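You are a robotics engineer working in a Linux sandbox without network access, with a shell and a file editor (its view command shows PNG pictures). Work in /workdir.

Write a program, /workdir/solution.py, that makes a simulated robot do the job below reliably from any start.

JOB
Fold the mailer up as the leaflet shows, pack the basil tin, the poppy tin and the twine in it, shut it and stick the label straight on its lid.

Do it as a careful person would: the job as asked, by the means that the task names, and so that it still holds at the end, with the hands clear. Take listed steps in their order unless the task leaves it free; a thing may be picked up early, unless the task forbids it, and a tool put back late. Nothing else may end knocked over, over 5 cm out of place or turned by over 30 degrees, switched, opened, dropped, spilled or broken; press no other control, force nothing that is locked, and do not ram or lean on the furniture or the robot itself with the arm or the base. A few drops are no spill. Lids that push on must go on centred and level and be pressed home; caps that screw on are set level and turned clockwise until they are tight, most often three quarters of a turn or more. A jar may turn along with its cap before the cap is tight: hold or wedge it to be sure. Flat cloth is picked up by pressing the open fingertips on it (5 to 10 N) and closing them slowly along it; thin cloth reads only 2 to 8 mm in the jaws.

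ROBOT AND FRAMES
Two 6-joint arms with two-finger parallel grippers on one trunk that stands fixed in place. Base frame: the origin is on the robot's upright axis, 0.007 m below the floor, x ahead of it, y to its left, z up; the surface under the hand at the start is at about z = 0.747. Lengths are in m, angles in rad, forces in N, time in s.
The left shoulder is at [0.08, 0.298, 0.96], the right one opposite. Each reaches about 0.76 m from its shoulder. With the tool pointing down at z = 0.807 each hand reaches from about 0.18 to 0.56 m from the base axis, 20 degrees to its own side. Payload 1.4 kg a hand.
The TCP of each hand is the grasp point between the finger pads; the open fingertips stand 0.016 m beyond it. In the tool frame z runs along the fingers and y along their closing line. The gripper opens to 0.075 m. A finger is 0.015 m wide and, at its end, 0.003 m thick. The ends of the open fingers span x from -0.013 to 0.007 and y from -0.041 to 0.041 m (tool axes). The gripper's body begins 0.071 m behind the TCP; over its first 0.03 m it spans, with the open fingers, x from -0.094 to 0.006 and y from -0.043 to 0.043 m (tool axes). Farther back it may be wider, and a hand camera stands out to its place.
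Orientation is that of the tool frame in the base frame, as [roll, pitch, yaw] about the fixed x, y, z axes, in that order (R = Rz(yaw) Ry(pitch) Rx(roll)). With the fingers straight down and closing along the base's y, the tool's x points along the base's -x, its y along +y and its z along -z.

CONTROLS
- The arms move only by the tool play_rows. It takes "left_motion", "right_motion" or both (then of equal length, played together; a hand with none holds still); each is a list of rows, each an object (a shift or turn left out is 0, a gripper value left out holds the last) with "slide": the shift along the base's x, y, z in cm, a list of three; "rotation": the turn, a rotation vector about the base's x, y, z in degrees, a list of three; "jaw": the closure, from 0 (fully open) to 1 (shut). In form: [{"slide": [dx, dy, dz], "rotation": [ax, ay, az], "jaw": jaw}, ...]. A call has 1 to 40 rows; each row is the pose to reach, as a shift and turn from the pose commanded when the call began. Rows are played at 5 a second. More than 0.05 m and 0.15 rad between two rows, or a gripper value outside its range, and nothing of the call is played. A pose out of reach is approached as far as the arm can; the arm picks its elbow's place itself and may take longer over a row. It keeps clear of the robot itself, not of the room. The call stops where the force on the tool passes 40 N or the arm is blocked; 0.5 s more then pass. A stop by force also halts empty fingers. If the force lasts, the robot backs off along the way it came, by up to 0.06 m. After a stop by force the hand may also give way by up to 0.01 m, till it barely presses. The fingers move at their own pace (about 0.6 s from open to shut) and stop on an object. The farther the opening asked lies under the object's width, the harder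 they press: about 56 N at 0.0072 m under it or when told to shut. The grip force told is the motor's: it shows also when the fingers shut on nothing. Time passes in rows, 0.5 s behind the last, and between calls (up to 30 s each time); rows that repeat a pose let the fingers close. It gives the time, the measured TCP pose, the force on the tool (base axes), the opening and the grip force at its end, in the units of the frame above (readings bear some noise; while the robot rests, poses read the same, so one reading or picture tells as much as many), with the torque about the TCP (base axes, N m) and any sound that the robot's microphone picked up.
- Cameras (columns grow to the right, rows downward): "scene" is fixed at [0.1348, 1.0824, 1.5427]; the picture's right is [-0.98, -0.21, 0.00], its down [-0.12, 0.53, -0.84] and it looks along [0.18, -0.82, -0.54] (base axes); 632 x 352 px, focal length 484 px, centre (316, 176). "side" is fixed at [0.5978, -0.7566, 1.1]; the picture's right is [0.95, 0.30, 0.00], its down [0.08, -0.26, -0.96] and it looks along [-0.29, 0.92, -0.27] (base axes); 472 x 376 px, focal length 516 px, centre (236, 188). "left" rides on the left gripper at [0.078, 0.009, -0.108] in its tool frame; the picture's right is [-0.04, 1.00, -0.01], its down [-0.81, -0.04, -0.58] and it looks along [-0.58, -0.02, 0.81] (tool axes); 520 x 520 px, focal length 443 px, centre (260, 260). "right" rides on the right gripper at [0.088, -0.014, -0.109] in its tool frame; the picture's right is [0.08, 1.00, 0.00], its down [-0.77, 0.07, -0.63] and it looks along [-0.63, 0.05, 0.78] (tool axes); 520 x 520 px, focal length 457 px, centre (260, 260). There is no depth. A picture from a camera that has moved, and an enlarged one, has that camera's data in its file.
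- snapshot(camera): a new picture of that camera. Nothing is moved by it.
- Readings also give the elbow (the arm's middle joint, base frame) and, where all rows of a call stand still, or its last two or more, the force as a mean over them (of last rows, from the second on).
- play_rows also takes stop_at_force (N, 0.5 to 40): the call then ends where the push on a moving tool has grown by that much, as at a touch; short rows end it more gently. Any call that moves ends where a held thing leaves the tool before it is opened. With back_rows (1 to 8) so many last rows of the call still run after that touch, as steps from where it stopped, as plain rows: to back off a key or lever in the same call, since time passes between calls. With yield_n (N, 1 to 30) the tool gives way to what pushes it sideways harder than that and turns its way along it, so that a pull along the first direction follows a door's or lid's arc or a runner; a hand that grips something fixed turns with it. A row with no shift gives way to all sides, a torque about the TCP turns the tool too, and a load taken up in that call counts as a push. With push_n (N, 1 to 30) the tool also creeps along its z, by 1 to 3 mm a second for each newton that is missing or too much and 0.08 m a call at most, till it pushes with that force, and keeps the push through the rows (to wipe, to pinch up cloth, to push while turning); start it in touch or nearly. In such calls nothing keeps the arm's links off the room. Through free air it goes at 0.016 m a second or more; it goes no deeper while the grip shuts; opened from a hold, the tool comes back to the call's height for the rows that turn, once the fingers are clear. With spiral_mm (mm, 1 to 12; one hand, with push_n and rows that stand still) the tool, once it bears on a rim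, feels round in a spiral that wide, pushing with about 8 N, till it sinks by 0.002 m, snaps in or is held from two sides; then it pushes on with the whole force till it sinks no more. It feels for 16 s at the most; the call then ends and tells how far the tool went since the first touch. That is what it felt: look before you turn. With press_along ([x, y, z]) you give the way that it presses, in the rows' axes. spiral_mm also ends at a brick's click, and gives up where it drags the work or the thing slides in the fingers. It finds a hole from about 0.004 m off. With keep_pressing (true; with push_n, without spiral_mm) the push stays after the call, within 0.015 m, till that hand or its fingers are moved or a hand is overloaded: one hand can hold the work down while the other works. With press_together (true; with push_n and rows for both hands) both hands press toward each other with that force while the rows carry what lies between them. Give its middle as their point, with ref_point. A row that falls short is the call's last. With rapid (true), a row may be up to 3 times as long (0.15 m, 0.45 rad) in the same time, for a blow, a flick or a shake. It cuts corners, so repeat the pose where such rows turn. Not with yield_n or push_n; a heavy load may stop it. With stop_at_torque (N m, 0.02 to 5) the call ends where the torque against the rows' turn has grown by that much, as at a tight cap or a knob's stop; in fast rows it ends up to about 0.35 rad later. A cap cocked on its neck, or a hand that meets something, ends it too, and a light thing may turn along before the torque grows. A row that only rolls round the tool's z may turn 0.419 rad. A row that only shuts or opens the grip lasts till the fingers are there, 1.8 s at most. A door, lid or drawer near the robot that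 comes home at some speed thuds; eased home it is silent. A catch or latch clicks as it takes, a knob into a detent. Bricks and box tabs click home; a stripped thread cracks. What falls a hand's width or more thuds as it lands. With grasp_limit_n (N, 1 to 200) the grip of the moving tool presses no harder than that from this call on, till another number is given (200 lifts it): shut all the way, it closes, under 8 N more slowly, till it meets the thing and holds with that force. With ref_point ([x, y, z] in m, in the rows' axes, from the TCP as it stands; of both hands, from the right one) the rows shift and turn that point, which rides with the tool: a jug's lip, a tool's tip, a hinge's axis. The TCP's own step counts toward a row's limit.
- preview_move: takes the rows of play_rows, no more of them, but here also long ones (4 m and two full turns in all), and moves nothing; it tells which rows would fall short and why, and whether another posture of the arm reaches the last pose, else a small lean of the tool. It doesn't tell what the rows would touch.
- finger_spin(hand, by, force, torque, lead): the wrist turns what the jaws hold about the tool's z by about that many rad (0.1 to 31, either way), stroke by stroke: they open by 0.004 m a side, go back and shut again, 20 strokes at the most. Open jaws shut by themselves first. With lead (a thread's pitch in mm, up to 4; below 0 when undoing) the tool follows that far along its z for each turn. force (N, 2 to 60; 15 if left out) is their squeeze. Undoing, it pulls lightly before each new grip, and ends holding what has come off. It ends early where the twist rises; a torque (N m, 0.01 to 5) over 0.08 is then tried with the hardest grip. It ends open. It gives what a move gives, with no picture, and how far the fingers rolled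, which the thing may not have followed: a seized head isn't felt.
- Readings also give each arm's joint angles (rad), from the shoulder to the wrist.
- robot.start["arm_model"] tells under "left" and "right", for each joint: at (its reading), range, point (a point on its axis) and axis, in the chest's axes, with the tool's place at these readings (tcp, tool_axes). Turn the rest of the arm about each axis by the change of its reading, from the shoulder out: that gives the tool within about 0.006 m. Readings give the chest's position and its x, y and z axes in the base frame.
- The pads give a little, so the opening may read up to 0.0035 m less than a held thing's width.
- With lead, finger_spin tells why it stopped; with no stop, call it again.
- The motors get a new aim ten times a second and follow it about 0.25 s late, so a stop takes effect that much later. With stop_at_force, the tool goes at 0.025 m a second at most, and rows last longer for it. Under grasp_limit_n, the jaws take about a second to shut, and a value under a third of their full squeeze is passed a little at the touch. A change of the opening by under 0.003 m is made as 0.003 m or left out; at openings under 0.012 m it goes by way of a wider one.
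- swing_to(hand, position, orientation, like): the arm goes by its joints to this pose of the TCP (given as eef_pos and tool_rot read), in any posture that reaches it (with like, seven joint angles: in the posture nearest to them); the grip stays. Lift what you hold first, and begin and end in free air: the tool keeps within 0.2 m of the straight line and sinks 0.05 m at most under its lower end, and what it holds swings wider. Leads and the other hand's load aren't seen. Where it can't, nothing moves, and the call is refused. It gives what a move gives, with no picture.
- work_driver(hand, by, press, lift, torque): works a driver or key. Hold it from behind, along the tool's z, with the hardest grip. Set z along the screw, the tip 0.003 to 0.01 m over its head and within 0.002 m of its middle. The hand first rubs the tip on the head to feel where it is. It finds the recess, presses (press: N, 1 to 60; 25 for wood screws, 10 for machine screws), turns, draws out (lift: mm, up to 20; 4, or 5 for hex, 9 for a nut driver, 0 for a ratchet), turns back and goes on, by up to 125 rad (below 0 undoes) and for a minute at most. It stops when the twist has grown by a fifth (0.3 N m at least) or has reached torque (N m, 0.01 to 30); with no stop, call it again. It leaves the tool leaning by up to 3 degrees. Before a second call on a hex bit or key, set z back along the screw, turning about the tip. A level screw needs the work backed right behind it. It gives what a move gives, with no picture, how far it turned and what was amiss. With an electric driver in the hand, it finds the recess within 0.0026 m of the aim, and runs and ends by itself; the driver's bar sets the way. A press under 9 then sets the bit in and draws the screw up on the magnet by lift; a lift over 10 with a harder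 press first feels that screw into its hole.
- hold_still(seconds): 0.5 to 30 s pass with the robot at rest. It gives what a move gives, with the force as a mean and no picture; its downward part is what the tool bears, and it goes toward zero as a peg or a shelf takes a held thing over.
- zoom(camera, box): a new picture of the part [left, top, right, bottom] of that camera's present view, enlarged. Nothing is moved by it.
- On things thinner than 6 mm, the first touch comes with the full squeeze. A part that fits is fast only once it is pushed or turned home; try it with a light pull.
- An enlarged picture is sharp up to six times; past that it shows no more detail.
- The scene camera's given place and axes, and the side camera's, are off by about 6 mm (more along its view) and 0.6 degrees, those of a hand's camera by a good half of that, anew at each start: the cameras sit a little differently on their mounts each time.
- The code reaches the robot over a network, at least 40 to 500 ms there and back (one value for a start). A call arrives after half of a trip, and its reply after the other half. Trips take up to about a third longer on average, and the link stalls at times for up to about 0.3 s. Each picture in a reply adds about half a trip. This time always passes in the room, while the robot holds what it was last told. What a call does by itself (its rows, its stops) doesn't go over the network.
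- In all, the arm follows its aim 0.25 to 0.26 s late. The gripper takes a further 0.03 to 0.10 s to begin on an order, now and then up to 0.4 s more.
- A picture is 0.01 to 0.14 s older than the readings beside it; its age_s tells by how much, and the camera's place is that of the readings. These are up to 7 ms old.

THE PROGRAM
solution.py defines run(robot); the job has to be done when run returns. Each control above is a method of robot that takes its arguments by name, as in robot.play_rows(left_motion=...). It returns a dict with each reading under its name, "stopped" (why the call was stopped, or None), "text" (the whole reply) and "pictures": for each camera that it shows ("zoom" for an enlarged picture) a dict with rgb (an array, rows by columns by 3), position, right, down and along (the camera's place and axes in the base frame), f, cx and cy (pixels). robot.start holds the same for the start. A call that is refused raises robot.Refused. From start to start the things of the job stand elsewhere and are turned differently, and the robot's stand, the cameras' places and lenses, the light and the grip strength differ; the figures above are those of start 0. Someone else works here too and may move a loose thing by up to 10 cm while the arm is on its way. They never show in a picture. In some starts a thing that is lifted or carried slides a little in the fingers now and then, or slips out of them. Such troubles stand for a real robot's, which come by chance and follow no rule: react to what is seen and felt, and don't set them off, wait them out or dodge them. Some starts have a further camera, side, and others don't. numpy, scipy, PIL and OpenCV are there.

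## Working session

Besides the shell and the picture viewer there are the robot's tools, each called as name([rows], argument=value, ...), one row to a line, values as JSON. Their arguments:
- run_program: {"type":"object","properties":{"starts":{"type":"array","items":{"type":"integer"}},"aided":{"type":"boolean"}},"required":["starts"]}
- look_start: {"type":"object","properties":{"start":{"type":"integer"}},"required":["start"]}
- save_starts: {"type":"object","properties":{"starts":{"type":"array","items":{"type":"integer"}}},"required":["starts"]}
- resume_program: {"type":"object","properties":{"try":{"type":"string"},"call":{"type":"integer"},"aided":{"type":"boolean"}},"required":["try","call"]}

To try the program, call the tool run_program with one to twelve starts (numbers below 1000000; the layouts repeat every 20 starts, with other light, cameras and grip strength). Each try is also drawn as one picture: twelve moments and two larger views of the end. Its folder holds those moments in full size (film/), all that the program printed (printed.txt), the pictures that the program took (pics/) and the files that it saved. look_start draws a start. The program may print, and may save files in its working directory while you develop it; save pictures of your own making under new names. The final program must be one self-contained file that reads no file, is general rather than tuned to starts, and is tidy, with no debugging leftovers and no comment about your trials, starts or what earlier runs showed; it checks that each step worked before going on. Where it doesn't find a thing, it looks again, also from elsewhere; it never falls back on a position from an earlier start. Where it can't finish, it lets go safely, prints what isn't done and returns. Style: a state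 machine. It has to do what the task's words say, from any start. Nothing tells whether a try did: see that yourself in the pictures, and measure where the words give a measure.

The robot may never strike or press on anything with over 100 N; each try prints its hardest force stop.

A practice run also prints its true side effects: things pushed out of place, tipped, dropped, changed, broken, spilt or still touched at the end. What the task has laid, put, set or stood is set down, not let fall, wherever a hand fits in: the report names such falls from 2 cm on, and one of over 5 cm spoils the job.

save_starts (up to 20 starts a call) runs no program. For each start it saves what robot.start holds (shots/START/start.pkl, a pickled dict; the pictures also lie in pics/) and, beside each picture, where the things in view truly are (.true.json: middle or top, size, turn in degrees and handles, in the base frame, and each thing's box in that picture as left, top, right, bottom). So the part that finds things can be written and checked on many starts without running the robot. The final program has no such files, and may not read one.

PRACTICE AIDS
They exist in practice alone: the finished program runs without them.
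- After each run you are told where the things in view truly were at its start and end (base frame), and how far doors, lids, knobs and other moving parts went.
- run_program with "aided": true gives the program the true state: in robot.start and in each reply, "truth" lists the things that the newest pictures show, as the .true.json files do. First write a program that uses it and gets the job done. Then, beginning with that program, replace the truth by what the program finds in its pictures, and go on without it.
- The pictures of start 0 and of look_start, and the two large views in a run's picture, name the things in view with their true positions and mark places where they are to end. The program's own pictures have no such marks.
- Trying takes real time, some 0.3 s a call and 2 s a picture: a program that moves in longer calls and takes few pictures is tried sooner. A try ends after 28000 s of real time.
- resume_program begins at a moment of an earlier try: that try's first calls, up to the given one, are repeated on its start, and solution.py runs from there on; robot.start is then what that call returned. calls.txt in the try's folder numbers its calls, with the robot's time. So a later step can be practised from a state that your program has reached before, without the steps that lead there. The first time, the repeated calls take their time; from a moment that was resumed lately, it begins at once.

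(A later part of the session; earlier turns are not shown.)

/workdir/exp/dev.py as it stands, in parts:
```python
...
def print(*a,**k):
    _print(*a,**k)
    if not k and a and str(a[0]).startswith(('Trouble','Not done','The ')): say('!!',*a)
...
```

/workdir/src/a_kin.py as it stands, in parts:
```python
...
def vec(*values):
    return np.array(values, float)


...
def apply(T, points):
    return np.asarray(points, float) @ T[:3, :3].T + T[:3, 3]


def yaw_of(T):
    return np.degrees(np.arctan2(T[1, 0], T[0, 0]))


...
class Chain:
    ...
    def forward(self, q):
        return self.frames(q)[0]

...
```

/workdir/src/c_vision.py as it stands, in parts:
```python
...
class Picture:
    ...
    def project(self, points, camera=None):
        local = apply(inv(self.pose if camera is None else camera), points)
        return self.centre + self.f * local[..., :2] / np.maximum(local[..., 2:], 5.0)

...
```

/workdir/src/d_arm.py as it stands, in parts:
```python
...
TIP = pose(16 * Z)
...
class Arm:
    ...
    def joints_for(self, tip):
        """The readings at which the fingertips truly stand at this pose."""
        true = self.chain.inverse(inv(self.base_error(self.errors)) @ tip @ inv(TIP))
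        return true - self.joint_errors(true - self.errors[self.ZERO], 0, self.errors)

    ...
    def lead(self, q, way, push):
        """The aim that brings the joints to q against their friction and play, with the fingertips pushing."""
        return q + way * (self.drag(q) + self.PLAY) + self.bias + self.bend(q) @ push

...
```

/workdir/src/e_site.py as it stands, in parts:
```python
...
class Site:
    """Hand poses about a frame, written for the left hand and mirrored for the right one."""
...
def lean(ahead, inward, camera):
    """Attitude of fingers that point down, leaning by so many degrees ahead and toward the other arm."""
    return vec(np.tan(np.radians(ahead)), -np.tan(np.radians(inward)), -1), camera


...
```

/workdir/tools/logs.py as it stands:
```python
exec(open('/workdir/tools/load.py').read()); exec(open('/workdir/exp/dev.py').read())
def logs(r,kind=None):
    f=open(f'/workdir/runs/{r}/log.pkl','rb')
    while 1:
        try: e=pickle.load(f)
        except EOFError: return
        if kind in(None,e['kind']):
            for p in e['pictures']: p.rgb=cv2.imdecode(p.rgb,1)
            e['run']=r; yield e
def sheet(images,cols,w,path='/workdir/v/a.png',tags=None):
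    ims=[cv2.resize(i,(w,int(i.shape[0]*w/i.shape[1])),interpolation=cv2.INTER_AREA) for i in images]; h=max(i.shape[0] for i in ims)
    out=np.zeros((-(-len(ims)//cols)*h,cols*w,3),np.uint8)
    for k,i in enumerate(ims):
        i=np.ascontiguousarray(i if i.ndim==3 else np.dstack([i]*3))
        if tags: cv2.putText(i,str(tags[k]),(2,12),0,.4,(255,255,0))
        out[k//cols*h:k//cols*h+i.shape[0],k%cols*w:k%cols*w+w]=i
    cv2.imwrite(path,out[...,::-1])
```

```bash
cd /workdir && export OMP_NUM_THREADS=1; 
(python3 tools/stations.py ES 380,0,0 365,0,0 365,40,0 365,40,-5 380,70,0 380,70,4 400,70,4 385,100,6 ) > /tmp/a.txt 2>&1 &  (python3 tools/stations.py es 380,60,0 380,130,-8 370,130,0 396,130,-8 396,160,-8 396,160,0  396,190,0 396,190,8; python3 tools/stations.py WPH 400,-15,0 400,25,0 380,0,0 380,40,0) > /tmp/b.txt 2>&1; wait; cat /tmp/a.txt /tmp/b.txt; for s in 1 6 9 19; do echo "== $s"; sed -n '/^RIGHT_EARS #0/,/^LEFT_SIDE #2/p' runs/074_start$s/trace.txt | grep -v "hold \[\|dragged\|left outer\|lid gap\|back 90" | sed 's/(the readings are.*//; s/; the commanded.*//; s/^ *//' | cut -c1-150 ; done
```

```text
380,0,0:
365,0,0:
365,40,0: El ~5 |
365,40,-5: El ~11 |
380,70,0: El ~11 |
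380,70,4: El ~7 | Sr ~9 |
400,70,4: El ~7 | Sr ~7 |
385,100,6: El ~11 | Sr ~8 |
380,60,0:
380,130,-8:
370,130,0:
396,130,-8: sl ~5 |
396,160,-8: sl ~6 |
396,160,0:
396,190,0: sl ~4 |
396,190,8:
400,-15,0:
400,25,0:
380,0,0:
380,40,0:
== 1
RIGHT_EARS #0 call 436 t 854
fit [446] 0.92 moved 1 -3 2.2  | err 1.5 0.3 -0.2 
right back ear 60:0.6/2 110:0.9/-2 150:0.7/-1 151:0.5/-1 70:0.0/1
right front ear 60:0.6/7 110:1.4/-4 150:0.7/0 151:0.7/1 70:0.0/3
fit [472] 0.92 moved -0 -1 0.0 RFE=71 RBE=78 | err 1.2 -0.6 -0.2 
LEFT_EARS #0 call 472 t 930
fit [482] 0.92 moved 0 1 -0.3  | err 1.2 -0.5 -0.1 
left back ear 60:0.6/-0 110:0.6/2 150:1.1/-1 151:0.7/-1 70:0.0/0
left front ear 60:0.6/7 110:1.9/-5 150:0.8/-2 151:0.6/-1 70:0.0/1
fit [508] 0.98 moved -0 -0 0.1 LFE=77 LBE=80 | err 1.3 0.2 -0.2 
LEFT_SIDE #0 call 508 t 1006
fit [522] 0.93 moved -2 -0 0.1 B=85 | err -0.4 0.1 -0.1 
left top 60:2.6/-0
left top 90:2.5/1
left inner 35:2.9/0 70:2.8/4
drawn 8.8 [ 3. -1.  1.]
fit [541] 0.91 moved -7 -2 -0.5 LO=48 LT=77 LI=40 | err 0.4 0.1 -0.2 LI=40/70 LT=77/34
fit [547] 0.91 moved -1 2 -0.0 B=72 | err 0.7 0.3 -0.2 LI=40/70 LT=77/33
LEFT_SIDE #1 call 547 t 1086
fit [556] 0.39 moved -53 2 3.8  | err 12.1 -2.8 4.2 Fl=4/34 LI=36/69 LT=73/33 B=67/62
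fit [559] 0.52 moved -62 4 0.8 B=64 Fl=32 LFE=87 LT=70 | err 3.0 -0.3 1.1 L=-3/5 LI=34/69 LT=70/33 LFE=87/79
fit [564] 0.70 moved -6 0 -1.1 F=87 | err -3.5 0.0 -0.0 LI=35/69 LT=68/33
[571] ["left hand out of reach, approached as far as the arm can: row 2 (row 2: the arm would meet the robot's body; short by 0.003 m and 0.017 rad)"]
[574] ["left hand out of reach, approached as far as the arm can: row 1 (row 1: the arm would meet the robot's body; short by 0.018 m and 0.105 rad)"]
left inner 35:2.9/8 70:4.3/10
[577] ["left hand out of reach, approached as far as the arm can: row 1 (row 1: the arm would meet the robot's body; short by 0.025 m and 0.105 rad)"]
[580] ["left hand out of reach, approached as far as the arm can: row 1 (row 1: the arm would meet the robot's body; short by 0.035 m and 0.105 rad)"]
drawn 8.7 [-0. -3.  0.]
[583] ["left hand out of reach, approached as far as the arm can: row 1 (row 1: the arm would meet the robot's body; short by 0.035 m and 0.122 rad)"]
!! Trouble in closing the left side: a move ended early: out of reach
fit [594] 0.74 moved -98 10 -6.2 B=48 Fl=25 LT=52 | err -6.7 1.7 0.2 LI=36/69 LT=52/33 RFE=68/75 RT=7/-0
[596] ["left hand out of reach, approached as far as the arm can: row 6 (row 6: the arm would meet the robot's body; short by 0.011 m and 0.017 rad)"]
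fit [601] 0.59 moved 2 -1 0.6  | err -3.1 1.0 0.8 LI=35/69 LT=51/33 RFE=68/75 RT=7/-0
LEFT_SIDE #2 call 601 t 1181
== 6
RIGHT_EARS #0 call 298 t 620
right back ear 60:0.6/-0 110:0.5/-1 150:0.4/2 151:0.8/-0 70:0.0/2
right front ear 60:0.6/4 110:1.2/-3 150:0.6/-3 151:0.2/-0 70:0.0/2
fit [324] 0.96 moved -1 4 -0.1 B=63 RFE=72 RBE=77 | err 0.3 -0.0 -0.1 
LEFT_EARS #0 call 324 t 680
left back ear 60:0.6/1 110:0.8/1 150:0.9/-2 151:0.3/-1 70:0.0/-1
left front ear 60:0.6/7 110:1.8/-4 150:0.9/-2 151:0.6/-2 70:0.0/-0
fit [350] 0.98 moved 0 0 -0.0 LFE=77 LBE=82 | err 0.6 0.2 -0.2 
LEFT_SIDE #0 call 350 t 739
fit [366] 0.86 moved -16 -7 -0.5 B=86 | err -0.9 1.6 -0.3 LW=20/2
left top 60:2.6/-0
left top 90:2.5/0
left inner 35:2.9/-1 70:2.6/3
[380] ["left hand out of reach, approached as far as the arm can: row 8 (row 8: the arm would meet the robot's body; short by 0.006 m and 0.017 rad)"]
drawn 8.7 [ 0.  1. -1.]
[383] ["left hand out of reach, approached as far as the arm can: row 2 (row 2: the arm would meet the robot's body; short by 0.005 m and 0.017 rad)"]
!! Trouble in closing the left side: a move ended early: out of reach
fit [394] 0.95 moved -35 91 -2.3 B=69 LW=14 | err -0.3 0.6 -0.2 LI=4/65 LW=14/2 LT=5/38 LO=-1/51
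fit [399] 0.79 moved 1 1 -0.0 LW=6 | err 0.6 1.8 -0.1 LI=3/65 LT=4/38 LO=-3/51
LEFT_SIDE #1 call 399 t 851
fit [415] 0.21 moved -65 -1 5.6  | err 16.0 -2.4 4.6 Fl=2/31 LI=4/64 LT=4/38 B=70/62 LO=-1/50
fit [418] 0.42 moved -69 2 2.8 F=51 L=-7 Fl=23 LFE=46 LBE=68 LO=108 LT=20 LW=-5 RFE=58 RBE=-14 RO=6 RT=-3 | err 12.0 0.5 1.8 Fl=23/31 L=-7/4 LI=5/64 L
fit [423] 0.65 moved -12 -2 -1.1 F=87 B=59 L=3 Fl=31 LFE=79 LBE=77 LO=50 LT=38 LI=72 RFE=-1 RBE=1 | err 0.6 -1.9 1.4 LI=72/64 B=59/62 RBE=1/79
[426] ["left hand out of reach, approached as far as the arm can: row 4 (row 4: the arm would meet the robot's body; short by 0.013 m and 0.0 rad)"]
[429] ["left hand out of reach, approached as far as the arm can: row 1 (row 1: the arm would meet the robot's body; short by 0.014 m and 0.017 rad)"]
[433] ["left hand out of reach, approached as far as the arm can: row 5 (row 5: the arm would meet the robot's body; short by 0.013 m and 0.07 rad)"]
[436] ["left hand out of reach, approached as far as the arm can: row 1 (row 1: the arm would meet the robot's body; short by 0.003 m and 0.052 rad)"]
[439] ["left hand out of reach, approached as far as the arm can: row 1 (row 1: the arm would meet the robot's body; short by 0.014 m and 0.105 rad)",
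!! Trouble in closing the left side: a move ended early: stopped in row 1 (left hand): the arm was blocked (hand on the robot's body)
[442] ["left hand out of reach, approached as far as the arm can: row 1 (row 1: the arm would meet the robot's body; short by 0.006 m and 0.017 rad)"]
fit [452] 0.72 moved -86 24 -8.1 B=52 Fl=21 LI=65 | err -3.2 0.1 0.7 RBE=1/79 RFE=0/75
[454] ["left hand out of reach, approached as far as the arm can: row 6 (row 6: the arm would meet the robot's body; short by 0.009 m and 0.017 rad)"]
fit [459] 0.44 moved 7 0 -0.3  | err 4.1 0.8 0.4 RFE=1/75
fit [465] 0.51 moved -3 1 0.3 F=97 L=-6 LFE=88 RFE=88 RBE=76 | err 0.7 1.6 0.6 RFE=88/75 LFE=88/80
LEFT_SIDE #2 call 465 t 975
== 9
RIGHT_EARS #0 call 431 t 936
fit [441] 0.92 moved 3 5 3.5  | err 1.3 -0.4 0.1 
right back ear 60:0.6/1 110:0.8/-2 150:0.6/-2 151:0.0/-0 70:0.0/2
right front ear 60:0.6/6 110:1.3/-4 150:0.6/1 151:0.7/1 70:0.0/4
fit [467] 0.95 moved 0 0 0.1 RFE=73 RBE=79 | err 1.1 -0.5 0.0 
LEFT_EARS #0 call 467 t 1016
fit [477] 0.96 moved 5 8 -1.2  | err 0.5 -0.4 0.0 
left back ear 60:0.6/1 110:0.8/1 150:1.0/1 151:1.1/0 70:0.0/-1
left front ear 60:0.6/8 110:2.2/-6 150:0.9/-3 151:0.5/-1 70:0.0/0
fit [503] 0.99 moved 0 -0 -0.1 LFE=78 LBE=80 | err 0.7 -0.3 0.1 
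LEFT_SIDE #0 call 503 t 1095
fit [519] 0.95 moved -4 2 -0.6 B=86 | err -1.3 -0.5 -0.1 LW=12/4
left top 60:2.6/-0
left top 90:2.5/1
left inner 35:2.9/0 70:2.8/0
[532] ['stopped in row 4 (left hand): the held thing left the tool
drawn 8.4 [ 2. -2.  1.]
fit [541] 0.93 moved -2 -3 -0.6 LO=48 LT=92 LI=23 | err 0.3 -0.0 0.1 LI=23/65 LT=92/39
fit [547] 0.82 moved -2 5 -3.8 B=73 | err 2.1 -0.6 -0.1 LI=21/65 LT=89/39
LEFT_SIDE #1 call 547 t 1191
fit [558] 0.38 moved -65 0 6.0 F=89 | err 15.8 -4.0 7.0 Fl=5/37 LI=20/65 LT=88/39 B=68/62
fit [561] 0.45 moved -71 1 3.3 F=76 B=63 Fl=21 LFE=56 LT=78 LI=14 LW=-7 RFE=-31 RO=110 RT=13 | err 9.6 -3.4 4.3 Fl=21/37 LI=14/65 LT=78/39 LW=-7/4 LFE
fit [566] 0.43 moved -6 -2 0.7 B=54 L=11 RFE=-24 RBE=92 RO=2 RT=54 RI=78 | err 3.9 -6.0 5.0 Fl=24/37 L=11/4 LI=13/65 LT=79/39 LFE=58/80 RBE=92/82 B=54
[569] ["left hand out of reach, approached as far as the arm can: row 3 (row 3: the arm would meet the robot's body; short by 0.005 m and 0.0 rad)"]
[572] ["left hand out of reach, approached as far as the arm can: row 1 (row 1: the arm would meet the robot's body; short by 0.014 m and 0.017 rad)"]
[575] ["left hand out of reach, approached as far as the arm can: row 2 (row 2: the arm would meet the robot's body; short by 0.022 m and 0.105 rad)"]
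[578] ["left hand out of reach, approached as far as the arm can: row 5 (row 5: the arm would meet the robot's body; short by 0.004 m and 0.07 rad)"]
[581] ["left hand out of reach, approached as far as the arm can: row 2 (row 2: the arm would meet the robot's body; short by 0.005 m and 0.14 rad)"]
[584] ["left hand out of reach, approached as far as the arm can: row 1 (row 1: the arm would meet the robot's body; short by 0.017 m and 0.14 rad)"]
left inner 35:2.9/22 70:4.8/23
[587] ["left hand out of reach, approached as far as the arm can: row 1 (row 1: the arm would meet the robot's body; short by 0.022 m and 0.14 rad)"]
[590] ["left hand out of reach, approached as far as the arm can: row 1 (row 1: the arm would meet the robot's body; short by 0.015 m and 0.105 rad)"]
drawn 9.5 [-0. -2.  1.]
[593] ["left hand out of reach, approached as far as the arm can: row 1 (row 1: the arm would meet the robot's body; short by 0.035 m and 0.122 rad)"]
!! Trouble in closing the left side: a move ended early: out of reach
fit [604] 0.79 moved -102 -6 -3.7 F=86 L=5 LW=4 | err -4.1 -1.2 1.1 LI=13/65 LT=84/39 RBE=88/82 LBE=76/82 LFE=59/80 RFE=-24/76
[606] ["left hand out of reach, approached as far as the arm can: row 5 (row 5: the arm would meet the robot's body; short by 0.005 m and 0.0 rad)"]
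LEFT_SIDE #2 call 608 t 1307
== 19
RIGHT_EARS #0 call 393 t 860
fit [403] 0.87 moved -2 -4 1.0 LFE=-1 | err 0.6 0.3 -0.0 LFE=-1/-11 RW=-9/-29
right back ear 60:0.6/-0 110:0.5/2 150:0.9/-3 151:0.2/0 70:0.0/3
right front ear 60:0.6/7 110:1.5/-3 150:0.8/-3 151:0.4/-1 70:0.0/3
fit [429] 0.88 moved -1 -2 0.2 RFE=76 RBE=81 | err -0.1 -1.5 0.2 LFE=1/-11 RW=-10/-29
LEFT_EARS #0 call 429 t 945
fit [439] 0.90 moved 2 7 -0.1  | err 0.4 -0.9 0.1 LFE=2/-11 RW=-12/-29
left back ear 60:0.6/-1 110:0.4/1 150:0.5/-1 151:0.2/-0 70:0.0/-1
left front ear 60:0.6/6 110:1.5/-4 150:0.6/-2 151:0.2/-0 70:0.0/-0
fit [465] 0.95 moved 0 0 -0.1 LFE=78 LBE=82 | err 0.4 -0.5 0.0 RW=-14/-29
LEFT_SIDE #0 call 465 t 1033
fit [479] 0.92 moved -2 -1 -0.5 B=83 L=7 | err -0.1 -1.0 0.1 RW=-18/-29
left top 60:2.6/-1
left top 90:2.5/-1
left inner 35:2.9/1 70:2.9/4
[493] ['stopped in row 1 (left hand): the held thing left the tool
drawn 8.4 [ 3. -0.  2.]
[497] ['stopped in row 3 (left hand): the force on the tool passed its limit at 50 N 
!! Trouble in closing the left side: a move ended early: stopped in row 3 (left hand): the force on the tool passed its limit at 50 N 
fit [508] 0.86 moved -36 21 -3.0 B=74 | err 0.3 -0.5 0.1 LI=2/70 LT=-2/34 RW=-23/-29 LO=-6/51 B=74/77
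fit [513] 0.87 moved -1 1 0.2  | err -0.4 0.6 0.3 LI=1/70 LT=-3/34 LO=-8/51
LEFT_SIDE #1 call 513 t 1142
fit [529] 0.13 moved -55 9 0.2  | err 28.3 8.1 -0.0 Fl=4/37 LI=2/70 LT=-1/34 LO=-6/51 B=71/67
fit [532] 0.17 moved -56 8 -0.6 F=38 Fl=21 LFE=58 LBE=92 LO=112 LT=20 LW=27 RFE=48 RBE=-8 RT=-7 RI=-6 | err 26.9 7.5 -0.9 Fl=21/37 LI=1/70 LT=20/34 LF
fit [535] 0.19 moved -57 9 0.6 F=43 L=-2 Fl=32 LFE=67 LBE=95 LO=115 LT=17 LW=30 RFE=46 RBE=-7 | err 26.2 8.9 0.1 L=-2/4 LI=-1/70 LT=17/34 LW=30/22 LFE
!! Trouble in closing the left side: the mailer can't be made out
fit [544] 0.83 moved -108 1 -1.0 B=65 | err 0.1 -0.3 -0.1 LI=1/70 LT=-2/34 Fl=3/18 LO=-8/50
fit [549] 0.88 moved -0 0 0.2  | err -0.5 0.0 0.1 LI=1/70 LT=-3/34 LO=-8/50
LEFT_SIDE #2 call 549 t 1238
```

```bash
cd /workdir && sed -n '379,381p' runs/074_start6/calls.txt | cut -c1-300; python3 - <<'E'
exec(open('/workdir/tools/logs.py').read())
for r,ns in(('074_start6',(350,366,394,423)),('074_start1',(522,564)),('074_start9',(519,566))):
    for e in logs(r,'measure'):
        if e['n'] in ns:
            m=e['fit'][0]; a=e['arms'][0]; T=Site(m,a)((0,100,15),lean(34,0,-X))[0]; q=a.joints_for(T); out=[]
            for push in(0,-2,-13):
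                qq=a.lead(q,0*q,push*Z); C=a.chain.forward(qq)@TIP; out.append(apply(C,vec(85,0,-124)).round())
            print(r,e['n'],m[:3,3].round(),'%.1f'%yaw_of(m),'cam true',apply(T,vec(85,0,-124)).round(),'cmd',*out)
E
for s in 3 7; do echo "== $s"; sed -n '/^LEFT_SIDE #0/,/^LEFT_SIDE #2/p' runs/074_start$s/trace.txt | grep -v "hold \[\|dragged\|left outer\|lid gap\|back 90" | sed 's/(the readings are.*//; s/; the commanded.*//; s/^ *//' | cut -c1-150 ; done; grep -c heard runs/074_start{3,7}/trace.txt;  sed -n '/^LEFT_SIDE #0/,/^BASIL/p' runs/074_start18/trace.txt | grep  "SIDE\|drawn\|heard\|stopped" | cut -c1-120
```

```text
379 810.0 s play_rows
380 812.3 s play_rows
381 813.2 s swing_to
074_start6 350 [405.  86. 747.] 3.4 cam true [260. 178. 817.] cmd [257. 171. 816.] [250. 174. 814.] [211. 189. 809.]
074_start6 366 [384.  73. 747.] -0.5 cam true [245. 175. 817.] cmd [242. 167. 816.] [235. 170. 815.] [197. 188. 810.]
074_start6 394 [350. 165. 747.] -2.7 cam true [215. 272. 817.] cmd [214. 268. 816.] [206. 269. 815.] [166. 275. 816.]
074_start6 423 [319.  79. 747.] 1.7 cam true [176. 175. 817.] cmd [172. 166. 817.] [166. 170. 816.] [134. 189. 815.]
074_start1 522 [399.  85. 754.] -0.2 cam true [259. 186. 824.] cmd [262. 178. 813.] [256. 180. 812.] [219. 194. 807.]
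074_start1 564 [322.  91. 754.] -1.1 cam true [184. 194. 824.] cmd [187. 185. 814.] [181. 188. 813.] [149. 204. 813.]
074_start9 519 [396. 132. 737.] -0.6 cam true [257. 234. 808.] cmd [258. 220. 813.] [251. 222. 812.] [216. 231. 809.]
074_start9 566 [324. 128. 737.] 4.0 cam true [177. 218. 808.] cmd [176. 203. 813.] [171. 205. 813.] [141. 217. 814.]
== 3
LEFT_SIDE #0 call 383 t 835
fit [397] 0.97 moved -1 0 0.3 B=87 | err -0.5 5.2 -0.1 
left top 60:2.6/-2
left top 90:2.5/-2
left inner 35:2.9/2 70:3.1/4
[411] ['heard: click, click']
drawn 9.5 [ 3. -1.  7.]
[412] ['stopped in row 2 (left hand): the force on the tool passed its limit at 40 N 
!! Trouble in closing the left side: a move ended early: stopped in row 2 (left hand): the force on the tool passed its limit at 40 N 
fit [423] 0.83 moved 5 -5 -1.5 LO=92 LT=89 LI=70 LW=28 | err 1.4 4.9 -1.0 LT=89/81 RFE=70/76 LFE=79/90 LI=70/98 LBE=82/90
LEFT_SIDE #1 call 423 t 931
fit [433] 0.90 moved 3 2 -0.5  | err -0.8 5.5 -0.2 RFE=70/76 LT=89/81
left inner 35:2.9/-17 70:1.8/-16
drawn 8.8 [ 3. -0.  2.]
fit [448] 0.92 moved 2 3 -0.9 LT=80 LI=99 | err -1.2 6.3 -0.0 RFE=70/76 LFE=81/90
drawn 8.8 [ 3. -1.  2.]
fit [465] 0.85 moved -0 -1 0.1  | err -1.3 5.9 -0.1 RFE=70/76 LFE=82/90
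drawn 8.5 [ 7. -1.  7.]
fit [480] 0.86 moved 0 -0 0.0  | err -1.5 6.3 -0.1 RFE=70/76 LFE=82/89
drawn 8.8 [ 2. -1.  2.]
fit [497] 0.90 moved 0 0 -0.0  | err -1.3 6.3 -0.2 RFE=70/76 LT=82/92 LFE=82/89
fit [508] 0.89 moved 9 2 -0.1  | err 0.6 4.4 -0.4 LT=82/92 LFE=81/89 LI=99/87 LBE=82/90
LEFT_SIDE #2 call 508 t 1120
== 7
LEFT_SIDE #0 call 394 t 895
fit [408] 0.93 moved -0 0 0.1 B=86 | err 0.9 1.7 0.1 LW=15/4
left top 60:2.6/-1
left top 90:2.5/-0
left inner 35:2.9/0 70:2.8/1
drawn 8.9 [4. 1. 3.]
[423] ['heard: click, click', 'stopped in row 2 (left hand): the force on the tool passed its limit at 40 N 
!! Trouble in closing the left side: a move ended early: stopped in row 2 (left hand): the force on the tool passed its limit at 40 N 
fit [434] 0.90 moved 1 -4 -1.6 LO=90 LT=89 LI=70 LW=7 | err 2.7 2.1 -0.5 LT=89/80 LFE=79/90 LI=70/99 LBE=82/90
LEFT_SIDE #1 call 434 t 992
fit [442] 0.88 moved -4 0 -0.2  | err 1.0 2.5 0.1 LT=89/80 LFE=80/90
left inner 35:2.9/-17 70:1.8/-16
drawn 9.2 [6. 0. 8.]
fit [457] 0.92 moved -1 2 -0.4  | err 0.8 1.9 0.0 LT=87/81 LFE=81/90
fit [463] 0.88 moved 1 -2 -0.3  | err 1.5 1.2 -0.1 LT=87/81 LFE=81/90 LI=70/98 LBE=82/90
LEFT_SIDE #2 call 463 t 1053
runs/074_start3/trace.txt:1
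runs/074_start7/trace.txt:1
LEFT_SIDE #0 call 390 t 784
    drawn 9.2 [ 2. -1.  3.]
  [419] ['stopped in row 2 (left hand): the force on the tool passed its limit at 44 N (the readings are from after the 
!! Trouble in closing the left side: a move ended early: stopped in row 2 (left hand): the force on the tool passed its 
LEFT_SIDE #1 call 430 t 873
    drawn 9.2 [ 3. -2.  2.]
  [456] ['heard: click, click']
RIGHT_SIDE #0 call 471 t 947
  [500] ['heard: click, click']
    drawn 9.2 [3. 0. 5.]
  [502] ['stopped in row 2 (right hand): the force on the tool passed its limit at 53 N (the readings are from after the
!! Trouble in closing the right side: a move ended early: stopped in row 2 (right hand): the force on the tool passed it
RIGHT_SIDE #1 call 513 t 1042
```

```bash
cd /workdir && for s in 0 18; do echo "== $s"; sed -n '/^WING #0/,/^\(SHUT #2\|LABEL\)/p' runs/074_start$s/trace.txt | grep -v "hold \[\|dragged\|left outer\|lid gap\|back 90" | sed 's/(the readings are.*//; s/; the commanded.*//; s/^ *//' | cut -c1-150 ; done;  sed -n '/^LEFT_SIDE #0/,/^BASIL/p' runs/074_start0/trace.txt | grep  "SIDE\|drawn\|heard\|stopped" | cut -c1-120; for s in 0 12 18; do ls runs/074_start$s/pics/*zoom.png | sed 's/.*\///' | tr '\n' ' '; echo; done; for s in 4 11; do sed -n '/^SHUT #0/,/^LABEL/p;/^LID/,/^LABEL/p' runs/072_start$s/trace.txt | cut -c1-150; done; ls old
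```

```text
== 0
WING #0 call 594 t 1202
fit [602] 0.94 moved -1 -1 0.1  | err -0.9 0.0 -0.2 
right wing 45:2.8/-2 90:2.5/-3 135:1.8/2
pinched 11.2
fit [616] 0.92 moved 2 -1 0.3 RW=85 | err -0.8 0.7 0.2 
FLAP #0 call 616 t 1242
fit [624] 0.91 moved -0 1 0.3  | err -0.9 1.8 0.4 
left wing 45:2.8/-5 90:1.8/0 135:2.0/2
pinched 9.4
fit [635] 0.97 moved -3 2 2.1 LW=174 | err -1.7 5.3 1.1 
wing gap 6.0
flap 48 [641] d [ 3 -8  0] -3.1  LW=172 Fl=45 LT=80 L=5 LBE=90 LI=99 LO=90 RW=86 B=90 LFE=90 F=89
flap 105 [645] d [  4 -10   0] -1.8  Fl=114 L=2
flap 18:4.9/6 32:5.5/11 48:6.9/3 65:7.4/-14 85:4.8/-6 105:3.9/-5
fit [653] 0.93 moved 2 -10 0.5 Fl=58 LW=106 | err -0.4 1.1 0.3 
SHUT #0 call 653 t 1314
fit [660] 0.96 moved 2 0 0.0 L=25 Fl=116 | err 1.8 1.3 0.3 
lid 25 [8. 5. 0.] [661] d [-2 -1  0] -0.3  Fl=116 L=28 RT=81 RI=98 RO=90 RFE=90 RBE=90
[662] ['stopped in row 8 (right hand): the held thing left the tool
fit [667] 0.97 moved 10 -0 1.0 L=56 Fl=104 | err 0.5 0.8 0.3 
fit [670] 0.82 moved 23 -2 2.0 L=64 | err -0.9 1.6 0.4 
lid 58 [-13.   6.  -3.] [671] d [ 1 -2  0] -0.4  Fl=101 L=62 RW=88
lid 78 [-6.  2.  4.] [675] d [24  3  0] -0.4  Fl=62 L=84
fit [683] 0.97 moved 23 2 -0.6 L=50 Fl=55 | err 0.2 1.3 0.1 
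SHUT #1 call 683 t 1356
fit [690] 0.94 moved 59 -0 6.9 L=57 Fl=64 | err 1.2 0.5 0.5 
lid 58 [-10.   6.  -5.] [691] d [-1 -1  0] -0.5  L=59 LW=103
!! Trouble in shutting the lid: the lid slipped out of the fingers
fit [700] 0.97 moved 0 1 -0.5 L=50 | err -0.3 1.2 -0.0 
SHUT #2 call 700 t 1396
== 18
WING #0 call 630 t 1312
fit [638] 0.94 moved -1 -1 -0.1  | err 0.4 -2.1 -0.1 
right wing 45:2.8/2 90:3.2/-3 135:2.5/-2
pinched 10.9
fit [652] 0.92 moved 3 -4 -0.0 RW=89 | err 1.6 -1.3 0.0 
FLAP #0 call 652 t 1356
fit [660] 0.93 moved -0 0 0.5  | err 1.4 -1.5 0.6 
left wing 45:2.8/-2 90:2.2/-1 135:1.8/3
pinched 10.6
fit [671] 0.97 moved -0 -4 1.8  | err 1.6 -2.9 0.8 LW=14/172
wing gap 6.3
flap 48 [677] d [-2  4  0] -2.3  LW=172 Fl=57 L=3 LT=78 LBE=90 LI=101 RW=90 LO=90 B=90 LFE=90 F=89
flap 105 [681] d [-1  3  0] -1.6  Fl=110 RT=82
flap 18:4.9/7 32:5.8/12 48:7.3/-5 65:6.5/-7 85:5.0/-5 105:3.9/-4
fit [690] 0.92 moved 7 6 -1.2 Fl=56 LW=105 | err 1.5 -1.3 -0.2 
SHUT #0 call 690 t 1430
fit [697] 0.96 moved 2 0 0.6 L=25 Fl=114 | err 3.3 -1.1 0.6 
lid 25 [8. 1. 0.] [698] d [-3  1  0] -0.6  Fl=116 L=26 RI=98 LW=103 RO=90 RBE=90
fit [701] 0.97 moved 8 -1 0.3 L=48 | err 2.9 -1.7 0.3 
fit [704] 0.97 moved 13 -2 0.8 L=61 | err 2.9 -1.8 0.5 
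lid 58 [-5.  2. -2.] [705] d [-3  2  0] -0.5  Fl=114 L=60 RFE=90
lid 78 [-5.  3.  3.] [709] d [ 9 -6  0] -2.9  Fl=94 L=85
fit [717] 0.92 moved 8 -9 -3.1 L=90 Fl=86 | err 1.9 -1.9 -0.1 
LABEL #0 call 717 t 1471
LEFT_SIDE #0 call 416 t 807
    drawn 9.4 [11. -1. 12.]
  [454] ['heard: click, click']
RIGHT_SIDE #0 call 460 t 898
  [489] ['heard: click, click']
    drawn 9.4 [3. 1. 5.]
004_zoom.png 361_zoom.png 699_zoom.png 703_zoom.png 719_zoom.png 729_zoom.png 733_zoom.png 750_zoom.png 767_zoom.png 785_zoom.png 800_zoom.png 
004_zoom.png 750_zoom.png 754_zoom.png 771_zoom.png 781_zoom.png 785_zoom.png 914_zoom.png 
004_zoom.png 739_zoom.png 743_zoom.png 760_zoom.png 767_zoom.png 771_zoom.png 900_zoom.png 
SHUT #0 call 487 t 1164
    lid gap 2.3
  survey [495] d [-1  1  0] -0.9  
    left wing 45:2.8/-3 90:1.9/1 135:2.3/2
    pinched 10.2
  survey [506] d [ 0 -1  0] 1.1  LW=172
  flap 105 [514] d [-1  0  0] -0.8  Fl=117 L=3
    flap 18:4.9/3 32:5.3/8 48:6.3/14 65:8.3/-6 85:7.1/-6 105:5.7/-8
  [517] ['stopped in row 4 (right hand): the held thing left the tool; the commanded pose is now the measured one']
  [521] ['stopped in row 3 (right hand): the held thing left the tool; the commanded pose is now the measured one']
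  lid 20 [ 3.  5. -1.] [525] d [ 3 -2  0] -1.6  L=23 LW=100 B=91
  lid 40 [ 1.  4. -0.] [527] d [ 3 -2  0] -1.6  L=43
  lid 55 [ 1.  3. -0.] [529] d [ 4 -2  0] -1.6  L=58 RW=88
  lid 70 [-2.  3. -2.] [531] d [ 5 -2  0] -1.8  Fl=114 L=70
  lid 73 [-4. -0. -3.] [533] d [8 0 0] -2.4  Fl=102 L=73
  [534] ['stopped in row 1 (right hand): the held thing left the tool; the commanded pose is now the measured one']
  lid 78 [-5.  1.  1.] [538] d [ 3 -3  0] -3.3  Fl=97 L=82
  lid 86 [-5.  6.  3.] [540] d [-3 -7 -1] -4.2  Fl=88 L=91
  lid 90 [-4.  7.  0.] [542] d [-3 -7  0] -4.2  
  survey [549] d [-3 -6  0] -4.2  
LABEL #0 call 549 t 1265
SHUT #0 call 475 t 1165
    lid gap 2.5
  survey [483] d [1 1 0] -0.8  
    left wing 45:2.7/-3 90:2.0/-0 135:2.0/1
    pinched 9.3
  survey [494] d [ 1 -1  0] 1.0  LW=172
  flap 105 [502] d [-1  0  0] -0.6  Fl=121 L=3
    flap 18:4.9/4 32:5.3/9 48:6.5/15 65:8.9/-7 85:7.3/-6 105:5.8/-9
  [505] ['stopped in row 4 (right hand): the held thing left the tool; the commanded pose is now the measured one']
  lid 20 [2. 3. 1.] [510] d [ 2 -2  0] -0.9  L=22 LW=130 B=91
  lid 40 [0. 3. 2.] [512] d [ 2 -2  0] -0.8  L=42
  lid 55 [-1.  3.  0.] [514] d [ 3 -2  0] -0.8  L=56
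  lid 70 [-4.  2. -4.] [516] d [ 4 -2  0] -1.0  L=66
  lid 73 [-8.  1. -5.] [518] d [ 5 -1  0] -1.1  Fl=108 L=71
  [519] ['stopped in row 5 (right hand): the held thing left the tool; the commanded pose is now the measured one']
  lid 78 [-7.  0.  1.] [523] d [ 5 -1  0] -1.3  Fl=98 L=81 RW=89
  lid 86 [-7.  5.  3.] [525] d [-2 -5  0] -2.1  Fl=88 L=92
  lid 90 [-7.  6. -0.] [527] d [-2 -5  0] -2.1  
  survey [534] d [-1 -5  0] -2.3  LW=103
LABEL #0 call 534 t 1272
exp1
v2
```

```bash
cd /workdir && cat > /tmp/a.py <<'E'
exec(open('/workdir/tools/logs.py').read())
ims=[];tags=[]
for r,n0,z in(('074_start0',683,'733'),('074_start12',730,'785'),('074_start18',717,'771')):
    for e in logs(r,'measure'):
        if e['step']=='SHUT' and e['n']<n0:
            p=e['pictures'][0]; u=p.project(apply(e['fit'][0],vec(-10,0,95))).astype(int).clip(140,380)
            ims.append(np.rot90(p.rgb[u[1]-140:u[1]+140,u[0]-140:u[0]+140],2)); tags.append(f"{r[9:]} {e['n']}")
    ims.append(cv2.resize(cv2.imread(f'runs/{r}/pics/{z}_zoom.png')[...,::-1],(280,280))); tags.append('78')
sheet(ims,4,340,tags=tags)
E
python3 /tmp/a.py
```

```text
(no output)
```

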